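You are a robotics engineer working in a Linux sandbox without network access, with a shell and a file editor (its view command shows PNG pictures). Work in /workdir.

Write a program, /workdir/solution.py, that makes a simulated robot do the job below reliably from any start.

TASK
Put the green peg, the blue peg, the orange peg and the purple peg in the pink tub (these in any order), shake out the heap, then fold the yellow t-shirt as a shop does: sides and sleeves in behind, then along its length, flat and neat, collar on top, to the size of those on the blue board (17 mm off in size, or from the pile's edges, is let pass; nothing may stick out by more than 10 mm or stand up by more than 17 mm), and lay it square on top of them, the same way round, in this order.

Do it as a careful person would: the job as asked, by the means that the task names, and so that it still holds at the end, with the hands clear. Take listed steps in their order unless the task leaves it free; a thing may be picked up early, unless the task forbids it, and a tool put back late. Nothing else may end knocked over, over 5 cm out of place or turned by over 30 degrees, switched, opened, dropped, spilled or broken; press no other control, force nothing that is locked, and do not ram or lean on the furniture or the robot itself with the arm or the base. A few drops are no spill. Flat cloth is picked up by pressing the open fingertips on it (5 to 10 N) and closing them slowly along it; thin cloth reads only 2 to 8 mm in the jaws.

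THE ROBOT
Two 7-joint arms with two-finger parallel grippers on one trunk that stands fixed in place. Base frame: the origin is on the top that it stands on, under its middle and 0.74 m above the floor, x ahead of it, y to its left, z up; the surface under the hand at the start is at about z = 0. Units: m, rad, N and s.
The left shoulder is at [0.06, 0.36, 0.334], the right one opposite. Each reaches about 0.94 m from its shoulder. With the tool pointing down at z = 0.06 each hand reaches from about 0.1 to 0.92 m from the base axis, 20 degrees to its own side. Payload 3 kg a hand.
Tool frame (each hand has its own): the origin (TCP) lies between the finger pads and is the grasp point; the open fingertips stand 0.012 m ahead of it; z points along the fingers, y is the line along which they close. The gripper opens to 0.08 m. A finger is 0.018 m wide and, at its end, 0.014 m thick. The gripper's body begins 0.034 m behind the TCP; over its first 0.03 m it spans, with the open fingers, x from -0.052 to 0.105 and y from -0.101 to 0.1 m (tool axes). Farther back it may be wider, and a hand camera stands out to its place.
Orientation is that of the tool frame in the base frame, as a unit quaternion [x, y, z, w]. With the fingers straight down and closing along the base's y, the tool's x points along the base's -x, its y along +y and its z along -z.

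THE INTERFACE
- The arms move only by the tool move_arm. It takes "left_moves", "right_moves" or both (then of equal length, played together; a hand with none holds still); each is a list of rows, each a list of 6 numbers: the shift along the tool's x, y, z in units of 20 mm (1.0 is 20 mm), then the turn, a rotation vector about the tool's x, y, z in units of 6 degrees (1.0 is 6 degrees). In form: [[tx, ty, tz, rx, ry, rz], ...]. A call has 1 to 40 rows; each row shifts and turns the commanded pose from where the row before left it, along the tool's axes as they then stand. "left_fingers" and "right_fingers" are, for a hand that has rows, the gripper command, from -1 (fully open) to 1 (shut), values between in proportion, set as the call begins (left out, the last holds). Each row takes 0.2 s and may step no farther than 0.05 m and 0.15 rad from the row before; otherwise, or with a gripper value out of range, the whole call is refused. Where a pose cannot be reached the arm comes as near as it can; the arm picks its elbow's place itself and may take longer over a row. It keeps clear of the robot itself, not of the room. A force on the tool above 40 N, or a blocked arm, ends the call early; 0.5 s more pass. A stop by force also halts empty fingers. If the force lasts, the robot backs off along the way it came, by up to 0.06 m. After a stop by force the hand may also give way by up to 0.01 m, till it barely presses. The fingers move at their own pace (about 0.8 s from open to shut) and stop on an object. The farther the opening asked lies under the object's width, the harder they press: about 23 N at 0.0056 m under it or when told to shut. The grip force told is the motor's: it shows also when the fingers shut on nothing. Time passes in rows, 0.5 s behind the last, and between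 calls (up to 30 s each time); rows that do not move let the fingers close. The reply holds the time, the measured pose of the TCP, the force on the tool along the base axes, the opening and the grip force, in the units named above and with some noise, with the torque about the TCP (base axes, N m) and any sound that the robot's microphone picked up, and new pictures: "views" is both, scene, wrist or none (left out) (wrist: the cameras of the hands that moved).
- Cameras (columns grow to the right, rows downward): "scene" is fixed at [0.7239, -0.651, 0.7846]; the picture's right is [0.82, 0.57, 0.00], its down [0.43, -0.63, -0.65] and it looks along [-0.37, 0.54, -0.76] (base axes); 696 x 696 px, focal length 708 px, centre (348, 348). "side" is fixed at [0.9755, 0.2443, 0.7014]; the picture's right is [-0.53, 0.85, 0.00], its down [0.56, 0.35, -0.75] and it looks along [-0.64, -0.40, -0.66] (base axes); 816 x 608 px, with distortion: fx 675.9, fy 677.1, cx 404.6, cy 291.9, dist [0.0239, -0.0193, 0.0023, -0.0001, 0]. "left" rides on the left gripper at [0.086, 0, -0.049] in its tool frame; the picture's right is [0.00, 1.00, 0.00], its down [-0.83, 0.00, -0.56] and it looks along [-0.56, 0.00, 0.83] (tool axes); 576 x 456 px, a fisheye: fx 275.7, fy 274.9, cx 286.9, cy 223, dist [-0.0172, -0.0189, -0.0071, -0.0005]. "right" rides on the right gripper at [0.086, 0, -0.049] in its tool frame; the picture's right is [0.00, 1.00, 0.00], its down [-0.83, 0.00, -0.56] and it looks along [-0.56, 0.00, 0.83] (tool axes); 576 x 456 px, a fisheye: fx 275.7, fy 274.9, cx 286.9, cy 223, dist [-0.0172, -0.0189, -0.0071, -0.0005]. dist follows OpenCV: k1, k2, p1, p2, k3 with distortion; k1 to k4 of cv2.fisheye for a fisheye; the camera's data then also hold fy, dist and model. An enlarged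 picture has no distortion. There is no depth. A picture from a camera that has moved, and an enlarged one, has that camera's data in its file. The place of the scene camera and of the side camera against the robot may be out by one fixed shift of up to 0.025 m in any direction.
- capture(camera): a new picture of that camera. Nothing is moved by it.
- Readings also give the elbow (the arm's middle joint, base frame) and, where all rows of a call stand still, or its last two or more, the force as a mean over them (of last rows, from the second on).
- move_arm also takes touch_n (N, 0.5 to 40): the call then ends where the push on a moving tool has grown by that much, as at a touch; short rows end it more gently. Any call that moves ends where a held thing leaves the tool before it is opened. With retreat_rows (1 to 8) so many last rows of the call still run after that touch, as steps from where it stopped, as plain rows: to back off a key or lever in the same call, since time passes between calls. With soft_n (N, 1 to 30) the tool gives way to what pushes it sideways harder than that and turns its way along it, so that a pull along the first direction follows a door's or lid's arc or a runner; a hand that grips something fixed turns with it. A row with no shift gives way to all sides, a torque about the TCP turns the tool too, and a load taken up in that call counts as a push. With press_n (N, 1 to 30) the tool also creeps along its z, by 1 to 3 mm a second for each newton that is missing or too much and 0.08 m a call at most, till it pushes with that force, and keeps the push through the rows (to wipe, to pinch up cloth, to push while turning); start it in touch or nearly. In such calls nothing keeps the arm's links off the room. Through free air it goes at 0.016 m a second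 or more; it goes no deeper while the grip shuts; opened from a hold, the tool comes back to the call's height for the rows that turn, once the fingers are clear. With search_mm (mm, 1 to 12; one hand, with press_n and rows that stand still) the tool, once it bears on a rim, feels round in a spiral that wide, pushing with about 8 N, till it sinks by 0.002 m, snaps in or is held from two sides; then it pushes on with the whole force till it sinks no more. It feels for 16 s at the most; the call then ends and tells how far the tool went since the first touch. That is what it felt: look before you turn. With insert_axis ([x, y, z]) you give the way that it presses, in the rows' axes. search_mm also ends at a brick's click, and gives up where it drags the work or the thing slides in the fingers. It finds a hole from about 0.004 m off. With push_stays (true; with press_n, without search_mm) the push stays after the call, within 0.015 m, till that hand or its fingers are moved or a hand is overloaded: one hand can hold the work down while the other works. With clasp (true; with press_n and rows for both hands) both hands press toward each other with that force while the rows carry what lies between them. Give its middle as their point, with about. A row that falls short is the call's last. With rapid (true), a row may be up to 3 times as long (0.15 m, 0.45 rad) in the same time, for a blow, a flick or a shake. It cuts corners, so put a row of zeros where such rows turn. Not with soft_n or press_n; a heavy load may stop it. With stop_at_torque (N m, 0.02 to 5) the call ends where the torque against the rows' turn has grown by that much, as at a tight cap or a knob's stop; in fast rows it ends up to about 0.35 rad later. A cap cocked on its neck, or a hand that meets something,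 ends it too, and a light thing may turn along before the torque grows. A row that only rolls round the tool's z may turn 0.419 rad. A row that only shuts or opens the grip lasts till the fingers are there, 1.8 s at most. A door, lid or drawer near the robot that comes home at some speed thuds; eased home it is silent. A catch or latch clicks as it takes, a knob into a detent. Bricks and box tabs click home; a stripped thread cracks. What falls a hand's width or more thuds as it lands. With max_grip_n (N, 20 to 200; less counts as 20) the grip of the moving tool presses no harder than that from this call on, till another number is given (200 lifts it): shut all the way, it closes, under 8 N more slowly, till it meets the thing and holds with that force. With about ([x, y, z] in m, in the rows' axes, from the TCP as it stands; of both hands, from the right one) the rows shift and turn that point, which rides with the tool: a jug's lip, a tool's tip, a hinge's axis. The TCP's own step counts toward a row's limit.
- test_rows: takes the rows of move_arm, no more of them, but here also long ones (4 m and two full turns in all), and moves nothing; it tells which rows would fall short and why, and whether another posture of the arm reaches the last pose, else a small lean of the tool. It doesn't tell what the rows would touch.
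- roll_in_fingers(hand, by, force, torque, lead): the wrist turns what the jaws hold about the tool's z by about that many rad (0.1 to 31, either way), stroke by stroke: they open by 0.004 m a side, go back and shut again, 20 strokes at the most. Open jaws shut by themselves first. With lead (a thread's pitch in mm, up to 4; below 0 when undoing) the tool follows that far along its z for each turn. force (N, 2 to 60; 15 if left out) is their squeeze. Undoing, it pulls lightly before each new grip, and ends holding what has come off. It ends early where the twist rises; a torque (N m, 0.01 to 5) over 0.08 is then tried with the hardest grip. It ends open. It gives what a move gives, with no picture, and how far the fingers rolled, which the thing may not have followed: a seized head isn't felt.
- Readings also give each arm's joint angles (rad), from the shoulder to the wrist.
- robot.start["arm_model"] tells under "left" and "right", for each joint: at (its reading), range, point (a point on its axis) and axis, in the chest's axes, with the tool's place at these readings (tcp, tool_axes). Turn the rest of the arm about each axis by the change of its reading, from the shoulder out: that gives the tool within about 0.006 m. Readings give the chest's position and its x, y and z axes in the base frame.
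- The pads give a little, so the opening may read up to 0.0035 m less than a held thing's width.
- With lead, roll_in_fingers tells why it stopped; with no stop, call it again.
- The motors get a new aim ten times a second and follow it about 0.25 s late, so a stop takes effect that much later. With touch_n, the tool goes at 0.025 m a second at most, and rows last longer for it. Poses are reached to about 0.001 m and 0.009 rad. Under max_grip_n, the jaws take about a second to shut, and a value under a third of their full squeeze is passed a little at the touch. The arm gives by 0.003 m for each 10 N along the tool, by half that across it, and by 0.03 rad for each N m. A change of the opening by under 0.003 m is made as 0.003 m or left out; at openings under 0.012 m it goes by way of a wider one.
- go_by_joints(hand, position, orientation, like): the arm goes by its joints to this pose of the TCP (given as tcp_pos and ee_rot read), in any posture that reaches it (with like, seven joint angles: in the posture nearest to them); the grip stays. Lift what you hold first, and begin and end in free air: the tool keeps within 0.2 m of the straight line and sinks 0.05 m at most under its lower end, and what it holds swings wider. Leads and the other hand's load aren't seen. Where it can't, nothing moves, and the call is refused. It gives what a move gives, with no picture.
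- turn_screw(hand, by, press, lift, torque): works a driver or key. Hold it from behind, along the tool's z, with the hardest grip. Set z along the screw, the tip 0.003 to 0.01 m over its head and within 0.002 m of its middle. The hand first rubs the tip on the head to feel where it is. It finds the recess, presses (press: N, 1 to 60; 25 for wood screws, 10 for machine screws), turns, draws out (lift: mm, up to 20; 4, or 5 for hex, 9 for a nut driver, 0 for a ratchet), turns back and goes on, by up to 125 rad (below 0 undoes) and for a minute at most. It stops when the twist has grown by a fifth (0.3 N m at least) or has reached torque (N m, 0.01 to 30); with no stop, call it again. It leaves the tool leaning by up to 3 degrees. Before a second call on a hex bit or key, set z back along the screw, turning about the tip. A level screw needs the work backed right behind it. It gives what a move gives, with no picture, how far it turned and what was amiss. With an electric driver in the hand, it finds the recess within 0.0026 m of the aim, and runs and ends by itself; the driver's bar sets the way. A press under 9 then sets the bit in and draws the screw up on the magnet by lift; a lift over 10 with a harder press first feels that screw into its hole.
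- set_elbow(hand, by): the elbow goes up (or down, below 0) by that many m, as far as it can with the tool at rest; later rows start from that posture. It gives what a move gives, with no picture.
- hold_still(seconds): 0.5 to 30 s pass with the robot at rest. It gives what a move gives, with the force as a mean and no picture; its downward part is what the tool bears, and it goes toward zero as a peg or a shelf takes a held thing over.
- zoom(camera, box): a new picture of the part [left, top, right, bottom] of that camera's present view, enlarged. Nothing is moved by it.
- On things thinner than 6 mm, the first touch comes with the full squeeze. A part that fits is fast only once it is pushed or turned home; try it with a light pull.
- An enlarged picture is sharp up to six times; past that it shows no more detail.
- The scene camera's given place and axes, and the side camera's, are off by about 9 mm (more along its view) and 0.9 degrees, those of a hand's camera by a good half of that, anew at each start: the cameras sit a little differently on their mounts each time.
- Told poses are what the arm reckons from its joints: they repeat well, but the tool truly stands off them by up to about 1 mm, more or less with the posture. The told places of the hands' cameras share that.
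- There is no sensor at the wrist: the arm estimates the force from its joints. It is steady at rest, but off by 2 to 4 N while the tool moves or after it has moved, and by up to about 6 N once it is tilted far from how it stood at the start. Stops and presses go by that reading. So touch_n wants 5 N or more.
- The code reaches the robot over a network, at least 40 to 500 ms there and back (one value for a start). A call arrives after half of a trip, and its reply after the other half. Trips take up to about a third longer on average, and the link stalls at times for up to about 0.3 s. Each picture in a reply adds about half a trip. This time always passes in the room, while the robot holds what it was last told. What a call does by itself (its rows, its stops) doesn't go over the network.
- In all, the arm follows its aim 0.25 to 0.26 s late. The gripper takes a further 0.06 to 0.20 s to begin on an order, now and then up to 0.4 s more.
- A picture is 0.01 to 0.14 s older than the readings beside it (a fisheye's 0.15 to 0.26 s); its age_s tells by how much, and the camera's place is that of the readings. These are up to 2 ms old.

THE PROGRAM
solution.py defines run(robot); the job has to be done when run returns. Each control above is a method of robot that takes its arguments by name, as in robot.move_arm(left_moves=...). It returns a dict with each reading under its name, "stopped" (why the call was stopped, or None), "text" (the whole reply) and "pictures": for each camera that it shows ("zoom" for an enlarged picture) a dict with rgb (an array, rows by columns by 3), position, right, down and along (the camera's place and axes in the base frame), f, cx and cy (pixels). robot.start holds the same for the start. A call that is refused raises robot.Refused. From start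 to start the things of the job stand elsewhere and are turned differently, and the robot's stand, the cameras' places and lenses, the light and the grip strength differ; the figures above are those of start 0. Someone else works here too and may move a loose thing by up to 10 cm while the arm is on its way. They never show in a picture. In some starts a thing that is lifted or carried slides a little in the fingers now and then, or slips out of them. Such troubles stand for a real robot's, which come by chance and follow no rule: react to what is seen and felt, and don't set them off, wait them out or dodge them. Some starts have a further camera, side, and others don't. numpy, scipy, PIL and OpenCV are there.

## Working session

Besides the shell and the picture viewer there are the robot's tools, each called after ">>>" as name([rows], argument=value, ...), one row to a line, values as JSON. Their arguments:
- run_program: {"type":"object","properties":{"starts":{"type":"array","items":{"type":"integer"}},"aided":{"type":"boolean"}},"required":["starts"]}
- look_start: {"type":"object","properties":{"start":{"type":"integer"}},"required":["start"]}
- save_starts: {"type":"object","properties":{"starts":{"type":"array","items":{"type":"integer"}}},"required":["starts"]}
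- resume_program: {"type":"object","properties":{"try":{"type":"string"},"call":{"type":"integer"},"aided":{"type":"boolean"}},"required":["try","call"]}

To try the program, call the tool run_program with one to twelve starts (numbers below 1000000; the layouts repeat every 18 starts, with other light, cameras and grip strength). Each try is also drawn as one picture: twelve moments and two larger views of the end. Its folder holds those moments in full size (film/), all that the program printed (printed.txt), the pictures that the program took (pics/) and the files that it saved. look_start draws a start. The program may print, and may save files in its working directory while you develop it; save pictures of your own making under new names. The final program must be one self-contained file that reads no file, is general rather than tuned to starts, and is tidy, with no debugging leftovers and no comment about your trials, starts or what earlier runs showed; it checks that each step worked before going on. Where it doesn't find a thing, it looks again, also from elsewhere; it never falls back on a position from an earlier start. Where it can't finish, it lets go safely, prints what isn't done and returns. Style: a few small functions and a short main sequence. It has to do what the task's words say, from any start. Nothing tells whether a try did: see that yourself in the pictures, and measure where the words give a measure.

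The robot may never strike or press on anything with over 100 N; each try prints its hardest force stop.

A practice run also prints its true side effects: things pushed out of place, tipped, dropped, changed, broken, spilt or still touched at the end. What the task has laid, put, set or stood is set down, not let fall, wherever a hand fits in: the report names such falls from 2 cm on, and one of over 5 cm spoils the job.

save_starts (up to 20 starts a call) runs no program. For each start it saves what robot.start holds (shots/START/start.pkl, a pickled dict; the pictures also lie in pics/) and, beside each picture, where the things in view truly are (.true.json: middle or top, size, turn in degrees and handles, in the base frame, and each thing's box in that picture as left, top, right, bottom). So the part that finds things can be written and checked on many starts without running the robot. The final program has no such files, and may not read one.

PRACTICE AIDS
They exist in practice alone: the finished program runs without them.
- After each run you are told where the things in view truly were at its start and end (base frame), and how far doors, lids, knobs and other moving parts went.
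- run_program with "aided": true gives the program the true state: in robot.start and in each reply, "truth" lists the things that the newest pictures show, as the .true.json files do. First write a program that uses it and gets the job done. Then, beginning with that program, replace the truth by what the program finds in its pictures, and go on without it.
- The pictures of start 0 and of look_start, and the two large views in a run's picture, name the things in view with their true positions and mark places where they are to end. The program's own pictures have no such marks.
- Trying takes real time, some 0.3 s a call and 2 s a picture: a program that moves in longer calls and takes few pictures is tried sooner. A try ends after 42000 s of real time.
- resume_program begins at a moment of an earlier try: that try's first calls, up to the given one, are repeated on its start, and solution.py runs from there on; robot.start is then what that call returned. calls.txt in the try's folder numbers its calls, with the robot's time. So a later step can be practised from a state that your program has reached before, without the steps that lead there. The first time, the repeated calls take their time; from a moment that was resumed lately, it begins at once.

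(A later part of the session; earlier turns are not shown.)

>>> run_program(starts=[332,341,335,336,338,325,333,327,324,328,330,331])

```text
start 332: the program ran to its end; ended at 343 s after 126 calls; force stops 0; side effects: none; picture: runs/033_start332/film.png
truly, at the start (base frame, m): green peg middle [0.554, -0.034, 0.009], turned 163.0 degrees; tub top [0.528, -0.419, 0.004], turned 135.0 degrees; blue peg middle [0.456, 0.02, 0.009], turned 153.0 degrees; orange peg middle [0.405, 0.092, 0.009], turned -16.0 degrees; purple peg middle [0.406, -0.145, 0.009], turned 0.0 degrees; yellow t-shirt middle [0.464, -0.606, 0.032], its own corners (two of the hem, then the upper outer ends) [[0.518, -0.548, 0.001], [0.471, -0.604, 0.001], [0.359, -0.569, 0.001], [0.557, -0.623, 0.001]], the middle of its top edge [0.387, -0.648, 0.005], 21% lying open; pink tub middle [0.528, -0.419, 0.028], turned 135.0 degrees; washing basin middle [0.732, -0.313, 0.03], turned 135.0 degrees
truly, at the end (base frame, m): green peg middle [0.528, -0.395, 0.013], turned -180.0 degrees; tub top [0.528, -0.419, 0.004], turned 135.0 degrees; blue peg middle [0.531, -0.433, 0.013], turned -180.0 degrees; orange peg middle [0.506, -0.417, 0.03], turned -89.0 degrees; purple peg middle [0.542, -0.417, 0.03], turned 90.0 degrees; yellow t-shirt middle [0.18, 0.151, 0.062], its own corners (two of the hem, then the upper outer ends) [[0.144, 0.045, 0.052], [0.082, 0.196, 0.053], [0.127, 0.162, 0.059], [0.116, 0.144, 0.055]], the middle of its top edge [0.082, 0.085, 0.051], 30% lying open; pink tub middle [0.528, -0.419, 0.028], turned 135.0 degrees
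Not done: the shirt is 24 mm off the size of the others.
calls 126 real 1617

start 341: the program ran to its end; ended at 404 s after 138 calls; force stops 0; side effects: none; picture: runs/033_start341/film.png
truly, at the start (base frame, m): green peg middle [0.629, 0.003, 0.009], turned 139.0 degrees; tub top [0.569, -0.323, 0.004], turned 146.0 degrees; blue peg middle [0.546, 0.092, 0.009], turned 144.0 degrees; orange peg middle [0.473, 0.163, 0.009], turned 125.0 degrees; purple peg middle [0.603, -0.031, 0.009], turned 139.0 degrees; yellow t-shirt middle [0.51, -0.549, 0.032], its own corners (two of the hem, then the upper outer ends) [[0.541, -0.476, 0.001], [0.516, -0.545, 0.001], [0.399, -0.549, 0.001], [0.604, -0.534, 0.001]], the middle of its top edge [0.452, -0.614, 0.005], 21% lying open; pink tub middle [0.569, -0.323, 0.028], turned 146.0 degrees; washing basin middle [0.778, -0.187, 0.03], turned 137.0 degrees
truly, at the end (base frame, m): green peg middle [0.572, -0.342, 0.03], turned -164.0 degrees; tub top [0.569, -0.323, 0.004], turned 146.0 degrees; blue peg middle [0.548, -0.327, 0.013], turned 101.0 degrees; orange peg middle [0.585, -0.316, 0.013], turned 102.0 degrees; purple peg middle [0.568, -0.307, 0.03], turned -169.0 degrees; yellow t-shirt middle [0.212, 0.205, 0.061], its own corners (two of the hem, then the upper outer ends) [[0.153, 0.121, 0.055], [0.112, 0.195, 0.054], [0.192, 0.182, 0.055], [0.187, 0.212, 0.062]], the middle of its top edge [0.107, 0.158, 0.051], 28% lying open; pink tub middle [0.569, -0.323, 0.028], turned 146.0 degrees
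Looking again: something is in the way of the green peg.
Looking again: something is in the way of the purple peg.
Done.
calls 138 real 1549

start 335: the program ran to its end; ended at 357 s after 122 calls; force stops 0; side effects: none; picture: runs/033_start335/film.png
truly, at the start (base frame, m): green peg middle [0.618, 0.0, 0.009], turned 135.0 degrees; tub top [0.564, -0.328, 0.004], turned 144.0 degrees; blue peg middle [0.539, 0.123, 0.009], turned 24.0 degrees; orange peg middle [0.481, -0.003, 0.009], turned -164.0 degrees; purple peg middle [0.523, -0.102, 0.009], turned 113.0 degrees; yellow t-shirt middle [0.49, -0.533, 0.032], its own corners (two of the hem, then the upper outer ends) [[0.514, -0.458, 0.001], [0.495, -0.528, 0.001], [0.38, -0.545, 0.001], [0.581, -0.509, 0.001]], the middle of its top edge [0.439, -0.604, 0.005], 21% lying open; pink tub middle [0.564, -0.328, 0.028], turned 144.0 degrees; washing basin middle [0.726, -0.218, 0.03], turned 136.0 degrees
truly, at the end (base frame, m): green peg middle [0.549, -0.324, 0.013], turned 100.0 degrees; tub top [0.564, -0.328, 0.004], turned 144.0 degrees; blue peg middle [0.582, -0.324, 0.013], turned 99.0 degrees; orange peg middle [0.579, -0.341, 0.03], turned -171.0 degrees; purple peg middle [0.555, -0.315, 0.03], turned -171.0 degrees; yellow t-shirt middle [0.226, 0.224, 0.061], its own corners (two of the hem, then the upper outer ends) [[0.244, 0.129, 0.053], [0.153, 0.167, 0.054], [0.178, 0.204, 0.057], [0.234, 0.197, 0.063]], the middle of its top edge [0.205, 0.106, 0.051], 30% lying open; pink tub middle [0.564, -0.328, 0.028], turned 144.0 degrees
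truly, parts that move: brown carton right bottom flap turns from 90 (shut) to 0 (open) degrees: -0 at the start, -0 to -0 on the way, -0 at the end; brown carton back bottom flap turns from 90 (shut) to 0 (open) degrees: 0 at the start, 0 to 0 on the way, 0 at the end; brown carton front bottom flap turns from 90 (shut) to 0 (open) degrees: 0 at the start, 0 to 0 on the way, 0 at the end; brown carton left bottom flap turns from 90 (shut) to 0 (open) degrees: 0 at the start, 0 to 0 on the way, 0 at the end
Not done: the shirt is 18 mm off the size of the others.
calls 122 real 1576

start 336: the program ran to its end; ended at 358 s after 123 calls; force stops 0; side effects: none; picture: runs/033_start336/film.png
truly, at the start (base frame, m): green peg middle [0.612, 0.007, 0.009], turned 130.0 degrees; tub top [0.595, -0.343, 0.004], turned 138.0 degrees; blue peg middle [0.549, 0.079, 0.009], turned 134.0 degrees; orange peg middle [0.504, 0.159, 0.009], turned 116.0 degrees; purple peg middle [0.48, -0.018, 0.009], turned 150.0 degrees; yellow t-shirt middle [0.51, -0.508, 0.032], its own corners (two of the hem, then the upper outer ends) [[0.561, -0.447, 0.001], [0.517, -0.505, 0.001], [0.404, -0.475, 0.001], [0.604, -0.52, 0.001]], the middle of its top edge [0.436, -0.553, 0.005], 21% lying open; pink tub middle [0.595, -0.343, 0.028], turned 138.0 degrees; washing basin middle [0.737, -0.17, 0.03], turned 144.0 degrees
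truly, at the end (base frame, m): green peg middle [0.575, -0.334, 0.013], turned 93.0 degrees; tub top [0.595, -0.343, 0.004], turned 138.0 degrees; blue peg middle [0.609, -0.342, 0.013], turned 90.0 degrees; orange peg middle [0.593, -0.366, 0.03], turned 176.0 degrees; purple peg middle [0.596, -0.327, 0.03], turned 180.0 degrees; yellow t-shirt middle [0.246, 0.208, 0.062], its own corners (two of the hem, then the upper outer ends) [[0.193, 0.119, 0.055], [0.165, 0.187, 0.054], [0.21, 0.193, 0.064], [0.18, 0.196, 0.071]], the middle of its top edge [0.174, 0.121, 0.051], 28% lying open; pink tub middle [0.595, -0.343, 0.028], turned 138.0 degrees
Done.
calls 123 real 1608

start 338: the program ran to its end; ended at 365 s after 127 calls; force stops 0; side effects: none; picture: runs/033_start338/film.png
truly, at the start (base frame, m): green peg middle [0.536, -0.06, 0.009], turned 125.0 degrees; tub top [0.494, -0.379, 0.004], turned 124.0 degrees; blue peg middle [0.481, 0.031, 0.009], turned 129.0 degrees; orange peg middle [0.395, 0.098, 0.009], turned 151.0 degrees; purple peg middle [0.494, -0.089, 0.009], turned 128.0 degrees; yellow t-shirt middle [0.437, -0.622, 0.032], its own corners (two of the hem, then the upper outer ends) [[0.492, -0.565, 0.001], [0.444, -0.62, 0.001], [0.333, -0.584, 0.001], [0.53, -0.641, 0.001]], the middle of its top edge [0.361, -0.664, 0.005], 21% lying open; pink tub middle [0.494, -0.379, 0.028], turned 124.0 degrees; washing basin middle [0.692, -0.261, 0.03], turned 135.0 degrees
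truly, at the end (base frame, m): green peg middle [0.472, -0.376, 0.013], turned 78.0 degrees; tub top [0.494, -0.379, 0.004], turned 124.0 degrees; blue peg middle [0.505, -0.382, 0.013], turned 75.0 degrees; orange peg middle [0.492, -0.397, 0.03], turned 169.0 degrees; purple peg middle [0.498, -0.366, 0.03], turned 168.0 degrees; yellow t-shirt middle [0.189, 0.189, 0.062], its own corners (two of the hem, then the upper outer ends) [[0.15, 0.106, 0.051], [0.077, 0.16, 0.054], [0.151, 0.174, 0.058], [0.165, 0.159, 0.064]], the middle of its top edge [0.116, 0.101, 0.051], 28% lying open; pink tub middle [0.494, -0.379, 0.028], turned 124.0 degrees
Done.
calls 127 real 1597

start 325: the program ran to its end; ended at 372 s after 115 calls; force stops 0; side effects: none; picture: runs/033_start325/film.png
truly, at the start (base frame, m): green peg middle [0.619, 0.007, 0.009], turned 138.0 degrees; tub top [0.568, -0.321, 0.004], turned 136.0 degrees; blue peg middle [0.549, 0.101, 0.009], turned 73.0 degrees; orange peg middle [0.454, 0.172, 0.009], turned 146.0 degrees; purple peg middle [0.484, -0.02, 0.009], turned 153.0 degrees; yellow t-shirt middle [0.485, -0.524, 0.032], its own corners (two of the hem, then the upper outer ends) [[0.552, -0.481, 0.001], [0.492, -0.523, 0.001], [0.394, -0.46, 0.001], [0.57, -0.565, 0.001]], the middle of its top edge [0.4, -0.544, 0.005], 21% lying open; pink tub middle [0.568, -0.321, 0.028], turned 136.0 degrees; washing basin middle [0.732, -0.226, 0.03], turned 135.0 degrees
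truly, at the end (base frame, m): green peg middle [0.557, -0.31, 0.013], turned 95.0 degrees; tub top [0.57, -0.321, 0.004], turned 136.0 degrees; blue peg middle [0.59, -0.314, 0.013], turned 90.0 degrees; orange peg middle [0.569, -0.335, 0.03], turned 180.0 degrees; purple peg middle [0.576, -0.298, 0.03], turned -180.0 degrees; yellow t-shirt middle [0.22, 0.241, 0.062], its own corners (two of the hem, then the upper outer ends) [[0.217, 0.136, 0.052], [0.148, 0.191, 0.054], [0.2, 0.21, 0.061], [0.225, 0.21, 0.055]], the middle of its top edge [0.172, 0.14, 0.051], 28% lying open; pink tub middle [0.57, -0.321, 0.028], turned 136.0 degrees
Not done: the shirt lies 18 mm off the pile's edges.
calls 115 real 1679

start 333: the program ran to its end; ended at 350 s after 124 calls; force stops 0; side effects: ts shirt is still touched; picture: runs/033_start333/film.png
truly, at the start (base frame, m): green peg middle [0.625, 0.013, 0.009], turned 131.0 degrees; tub top [0.568, -0.315, 0.004], turned 124.0 degrees; blue peg middle [0.534, 0.085, 0.009], turned 171.0 degrees; orange peg middle [0.48, 0.149, 0.009], turned 146.0 degrees; purple peg middle [0.496, -0.135, 0.009], turned 49.0 degrees; yellow t-shirt middle [0.499, -0.551, 0.032], its own corners (two of the hem, then the upper outer ends) [[0.536, -0.481, 0.001], [0.505, -0.548, 0.001], [0.388, -0.543, 0.001], [0.593, -0.544, 0.001]], the middle of its top edge [0.436, -0.612, 0.005], 21% lying open; pink tub middle [0.568, -0.315, 0.028], turned 124.0 degrees; washing basin middle [0.729, -0.18, 0.03], turned 139.0 degrees
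truly, at the end (base frame, m): green peg middle [0.548, -0.304, 0.013], turned 76.0 degrees; tub top [0.568, -0.315, 0.004], turned 124.0 degrees; blue peg middle [0.585, -0.317, 0.013], turned -100.0 degrees; orange peg middle [0.567, -0.333, 0.03], turned 167.0 degrees; purple peg middle [0.568, -0.295, 0.03], turned -13.0 degrees; yellow t-shirt middle [0.266, 0.287, 0.064], its own corners (two of the hem, then the upper outer ends) [[0.236, 0.197, 0.051], [0.166, 0.278, 0.051], [0.241, 0.254, 0.061], [0.265, 0.264, 0.061]], the middle of its top edge [0.193, 0.202, 0.051], 28% lying open; pink tub middle [0.568, -0.315, 0.028], turned 124.0 degrees
Done.
calls 124 real 1722

start 327: the program ran to its end; ended at 356 s after 124 calls; force stops 0; side effects: none; picture: runs/033_start327/film.png
truly, at the start (base frame, m): green peg middle [0.543, -0.052, 0.009], turned 146.0 degrees; tub top [0.489, -0.373, 0.004], turned 153.0 degrees; blue peg middle [0.47, 0.006, 0.009], turned 152.0 degrees; orange peg middle [0.388, 0.094, 0.009], turned 28.0 degrees; purple peg middle [0.477, -0.124, 0.009], turned 151.0 degrees; yellow t-shirt middle [0.453, -0.627, 0.032], its own corners (two of the hem, then the upper outer ends) [[0.504, -0.566, 0.001], [0.46, -0.625, 0.001], [0.347, -0.595, 0.001], [0.546, -0.64, 0.001]], the middle of its top edge [0.378, -0.672, 0.005], 21% lying open; pink tub middle [0.489, -0.373, 0.028], turned 153.0 degrees; washing basin middle [0.679, -0.221, 0.03], turned 135.0 degrees
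truly, at the end (base frame, m): green peg middle [0.483, -0.352, 0.013], turned -162.0 degrees; tub top [0.489, -0.373, 0.004], turned 153.0 degrees; blue peg middle [0.495, -0.387, 0.013], turned -162.0 degrees; orange peg middle [0.47, -0.377, 0.03], turned 107.0 degrees; purple peg middle [0.504, -0.364, 0.03], turned 109.0 degrees; yellow t-shirt middle [0.174, 0.16, 0.061], its own corners (two of the hem, then the upper outer ends) [[0.107, 0.063, 0.053], [0.061, 0.185, 0.058], [0.128, 0.139, 0.055], [0.159, 0.133, 0.054]], the middle of its top edge [0.088, 0.086, 0.054], 29% lying open; pink tub middle [0.489, -0.373, 0.028], turned 153.0 degrees
truly, parts that move: brown carton back bottom flap turns from 90 (shut) to 0 (open) degrees: 0 at the start, 0 to 0 on the way, 0 at the end; brown carton front bottom flap turns from 90 (shut) to 0 (open) degrees: 0 at the start, 0 to 0 on the way, 0 at the end; brown carton left bottom flap turns from 90 (shut) to 0 (open) degrees: 0 at the start, 0 to 0 on the way, 0 at the end
Not done: the shirt is 20 mm off the size of the others.
calls 124 real 1634

start 324: the program ran to its end; ended at 351 s after 121 calls; force stops 0; side effects: none; picture: runs/033_start324/film.png
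truly, at the start (base frame, m): green peg middle [0.622, 0.008, 0.009], turned 157.0 degrees; tub top [0.553, -0.319, 0.004], turned 114.0 degrees; blue peg middle [0.556, 0.096, 0.009], turned 135.0 degrees; orange peg middle [0.479, 0.177, 0.009], turned 149.0 degrees; purple peg middle [0.545, -0.037, 0.009], turned -84.0 degrees; yellow t-shirt middle [0.464, -0.528, 0.032], its own corners (two of the hem, then the upper outer ends) [[0.522, -0.473, 0.001], [0.471, -0.526, 0.001], [0.362, -0.484, 0.001], [0.555, -0.551, 0.001]], the middle of its top edge [0.385, -0.565, 0.005], 21% lying open; pink tub middle [0.553, -0.319, 0.028], turned 114.0 degrees; washing basin middle [0.765, -0.215, 0.03], turned 133.0 degrees; folded white t-shirt middle [0.262, 0.258, 0.039], turned 135.0 degrees; folded red t-shirt middle [0.264, 0.258, 0.018], turned 132.0 degrees; laundry board middle [0.266, 0.258, 0.004], turned 133.0 degrees
truly, at the end (base frame, m): green peg middle [0.533, -0.309, 0.013], turned 69.0 degrees; tub top [0.553, -0.319, 0.004], turned 114.0 degrees; blue peg middle [0.566, -0.324, 0.013], turned 69.0 degrees; orange peg middle [0.544, -0.337, 0.03], turned 157.0 degrees; purple peg middle [0.558, -0.303, 0.03], turned -22.0 degrees; yellow t-shirt middle [0.276, 0.269, 0.062], its own corners (two of the hem, then the upper outer ends) [[0.223, 0.192, 0.06], [0.198, 0.237, 0.059], [0.238, 0.243, 0.063], [0.228, 0.269, 0.068]], the middle of its top edge [0.204, 0.18, 0.052], 28% lying open; pink tub middle [0.553, -0.319, 0.028], turned 114.0 degrees
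Done.
calls 121 real 1566

start 328: the program ran to its end; ended at 368 s after 122 calls; force stops 0; side effects: none; picture: runs/033_start328/film.png
truly, at the start (base frame, m): green peg middle [0.561, -0.073, 0.009], turned 160.0 degrees; tub top [0.527, -0.421, 0.004], turned 135.0 degrees; blue peg middle [0.469, 0.011, 0.009], turned 123.0 degrees; orange peg middle [0.413, 0.098, 0.009], turned 134.0 degrees; purple peg middle [0.42, -0.09, 0.009], turned 149.0 degrees; yellow t-shirt middle [0.427, -0.616, 0.032], its own corners (two of the hem, then the upper outer ends) [[0.479, -0.556, 0.001], [0.434, -0.613, 0.001], [0.321, -0.582, 0.001], [0.521, -0.63, 0.001]], the middle of its top edge [0.352, -0.66, 0.005], 21% lying open; pink tub middle [0.527, -0.421, 0.028], turned 135.0 degrees; washing basin middle [0.687, -0.283, 0.03], turned 141.0 degrees
truly, at the end (base frame, m): green peg middle [0.528, -0.399, 0.013], turned -180.0 degrees; tub top [0.527, -0.421, 0.004], turned 135.0 degrees; blue peg middle [0.531, -0.436, 0.013], turned 180.0 degrees; orange peg middle [0.505, -0.42, 0.03], turned 89.0 degrees; purple peg middle [0.542, -0.419, 0.03], turned 90.0 degrees; yellow t-shirt middle [0.193, 0.149, 0.062], its own corners (two of the hem, then the upper outer ends) [[0.14, 0.052, 0.055], [0.086, 0.188, 0.053], [0.155, 0.132, 0.056], [0.153, 0.136, 0.064]], the middle of its top edge [0.096, 0.081, 0.051], 30% lying open; pink tub middle [0.527, -0.421, 0.028], turned 135.0 degrees
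Not done: the shirt is 22 mm off the size of the others; the shirt lies 18 mm off the pile's edges.
calls 122 real 1657

start 330: the program ran to its end; ended at 358 s after 125 calls; force stops 0; side effects: none; picture: runs/033_start330/film.png
truly, at the start (base frame, m): green peg middle [0.616, 0.001, 0.009], turned -47.0 degrees; tub top [0.553, -0.306, 0.004], turned 157.0 degrees; blue peg middle [0.559, 0.077, 0.009], turned 140.0 degrees; orange peg middle [0.482, 0.179, 0.009], turned 121.0 degrees; purple peg middle [0.516, -0.062, 0.009], turned -93.0 degrees; yellow t-shirt middle [0.525, -0.53, 0.032], its own corners (two of the hem, then the upper outer ends) [[0.579, -0.472, 0.001], [0.532, -0.528, 0.001], [0.421, -0.493, 0.001], [0.618, -0.548, 0.001]], the middle of its top edge [0.448, -0.572, 0.005], 21% lying open; pink tub middle [0.553, -0.306, 0.028], turned 157.0 degrees; folded white t-shirt middle [0.264, 0.242, 0.039], turned 138.0 degrees; folded red t-shirt middle [0.267, 0.24, 0.018], turned 135.0 degrees; laundry board middle [0.268, 0.242, 0.004], turned 136.0 degrees; washing basin middle [0.736, -0.202, 0.03], turned 133.0 degrees
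truly, at the end (base frame, m): green peg middle [0.537, -0.31, 0.013], turned -68.0 degrees; tub top [0.553, -0.306, 0.004], turned 157.0 degrees; blue peg middle [0.567, -0.296, 0.013], turned 112.0 degrees; orange peg middle [0.56, -0.319, 0.03], turned -158.0 degrees; purple peg middle [0.549, -0.285, 0.03], turned -158.0 degrees; yellow t-shirt middle [0.273, 0.247, 0.061], its own corners (two of the hem, then the upper outer ends) [[0.252, 0.146, 0.054], [0.196, 0.217, 0.067], [0.21, 0.244, 0.07], [0.223, 0.239, 0.063]], the middle of its top edge [0.205, 0.148, 0.051], 31% lying open; pink tub middle [0.553, -0.306, 0.028], turned 157.0 degrees
Not done: the shirt is 30 mm off the size of the others; the shirt lies 17 mm off the pile's edges.
calls 125 real 1528

start 331: the program ran to its end; ended at 343 s after 120 calls; force stops 0; side effects: none; picture: runs/033_start331/film.png
truly, at the start (base frame, m): green peg middle [0.62, 0.026, 0.009], turned 127.0 degrees; tub top [0.55, -0.322, 0.004], turned 112.0 degrees; blue peg middle [0.553, 0.105, 0.009], turned 122.0 degrees; orange peg middle [0.452, 0.165, 0.009], turned 126.0 degrees; purple peg middle [0.519, -0.095, 0.009], turned -120.0 degrees; yellow t-shirt middle [0.499, -0.512, 0.032], its own corners (two of the hem, then the upper outer ends) [[0.555, -0.455, 0.001], [0.507, -0.51, 0.001], [0.396, -0.473, 0.001], [0.592, -0.531, 0.001]], the middle of its top edge [0.422, -0.553, 0.005], 20% lying open; pink tub middle [0.55, -0.322, 0.028], turned 112.0 degrees; washing basin middle [0.796, -0.25, 0.03], turned 125.0 degrees
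truly, at the end (base frame, m): green peg middle [0.53, -0.319, 0.013], turned 67.0 degrees; tub top [0.55, -0.322, 0.004], turned 112.0 degrees; blue peg middle [0.566, -0.327, 0.013], turned 67.0 degrees; orange peg middle [0.544, -0.339, 0.03], turned 154.0 degrees; purple peg middle [0.557, -0.306, 0.03], turned 157.0 degrees; yellow t-shirt middle [0.277, 0.243, 0.062], its own corners (two of the hem, then the upper outer ends) [[0.251, 0.142, 0.053], [0.184, 0.22, 0.054], [0.252, 0.249, 0.059], [0.283, 0.227, 0.06]], the middle of its top edge [0.199, 0.16, 0.051], 28% lying open; pink tub middle [0.55, -0.322, 0.028], turned 112.0 degrees
Done.
calls 120 real 1506
```

```bash
cd /workdir; ls; wc -l src/*
```

```text
__pycache__
dev
pics
runs
shots
solution.py
src
start0
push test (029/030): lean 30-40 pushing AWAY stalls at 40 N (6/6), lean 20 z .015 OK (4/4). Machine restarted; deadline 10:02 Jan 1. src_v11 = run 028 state
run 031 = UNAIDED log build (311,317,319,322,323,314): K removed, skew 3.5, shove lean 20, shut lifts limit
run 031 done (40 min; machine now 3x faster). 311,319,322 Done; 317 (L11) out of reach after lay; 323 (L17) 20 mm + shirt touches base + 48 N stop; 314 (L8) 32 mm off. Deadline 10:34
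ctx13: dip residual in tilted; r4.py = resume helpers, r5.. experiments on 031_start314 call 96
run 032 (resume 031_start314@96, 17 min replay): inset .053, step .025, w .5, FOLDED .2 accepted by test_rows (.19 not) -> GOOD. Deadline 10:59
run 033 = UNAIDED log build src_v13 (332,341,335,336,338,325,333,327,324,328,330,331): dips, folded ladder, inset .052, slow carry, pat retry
  312 src/p1_core.py
  140 src/p2_eyes.py
  114 src/p3_things.py
  173 src/p4_work.py
  115 src/p5_pegs.py
  498 src/p6_cloth.py
 1352 total
```

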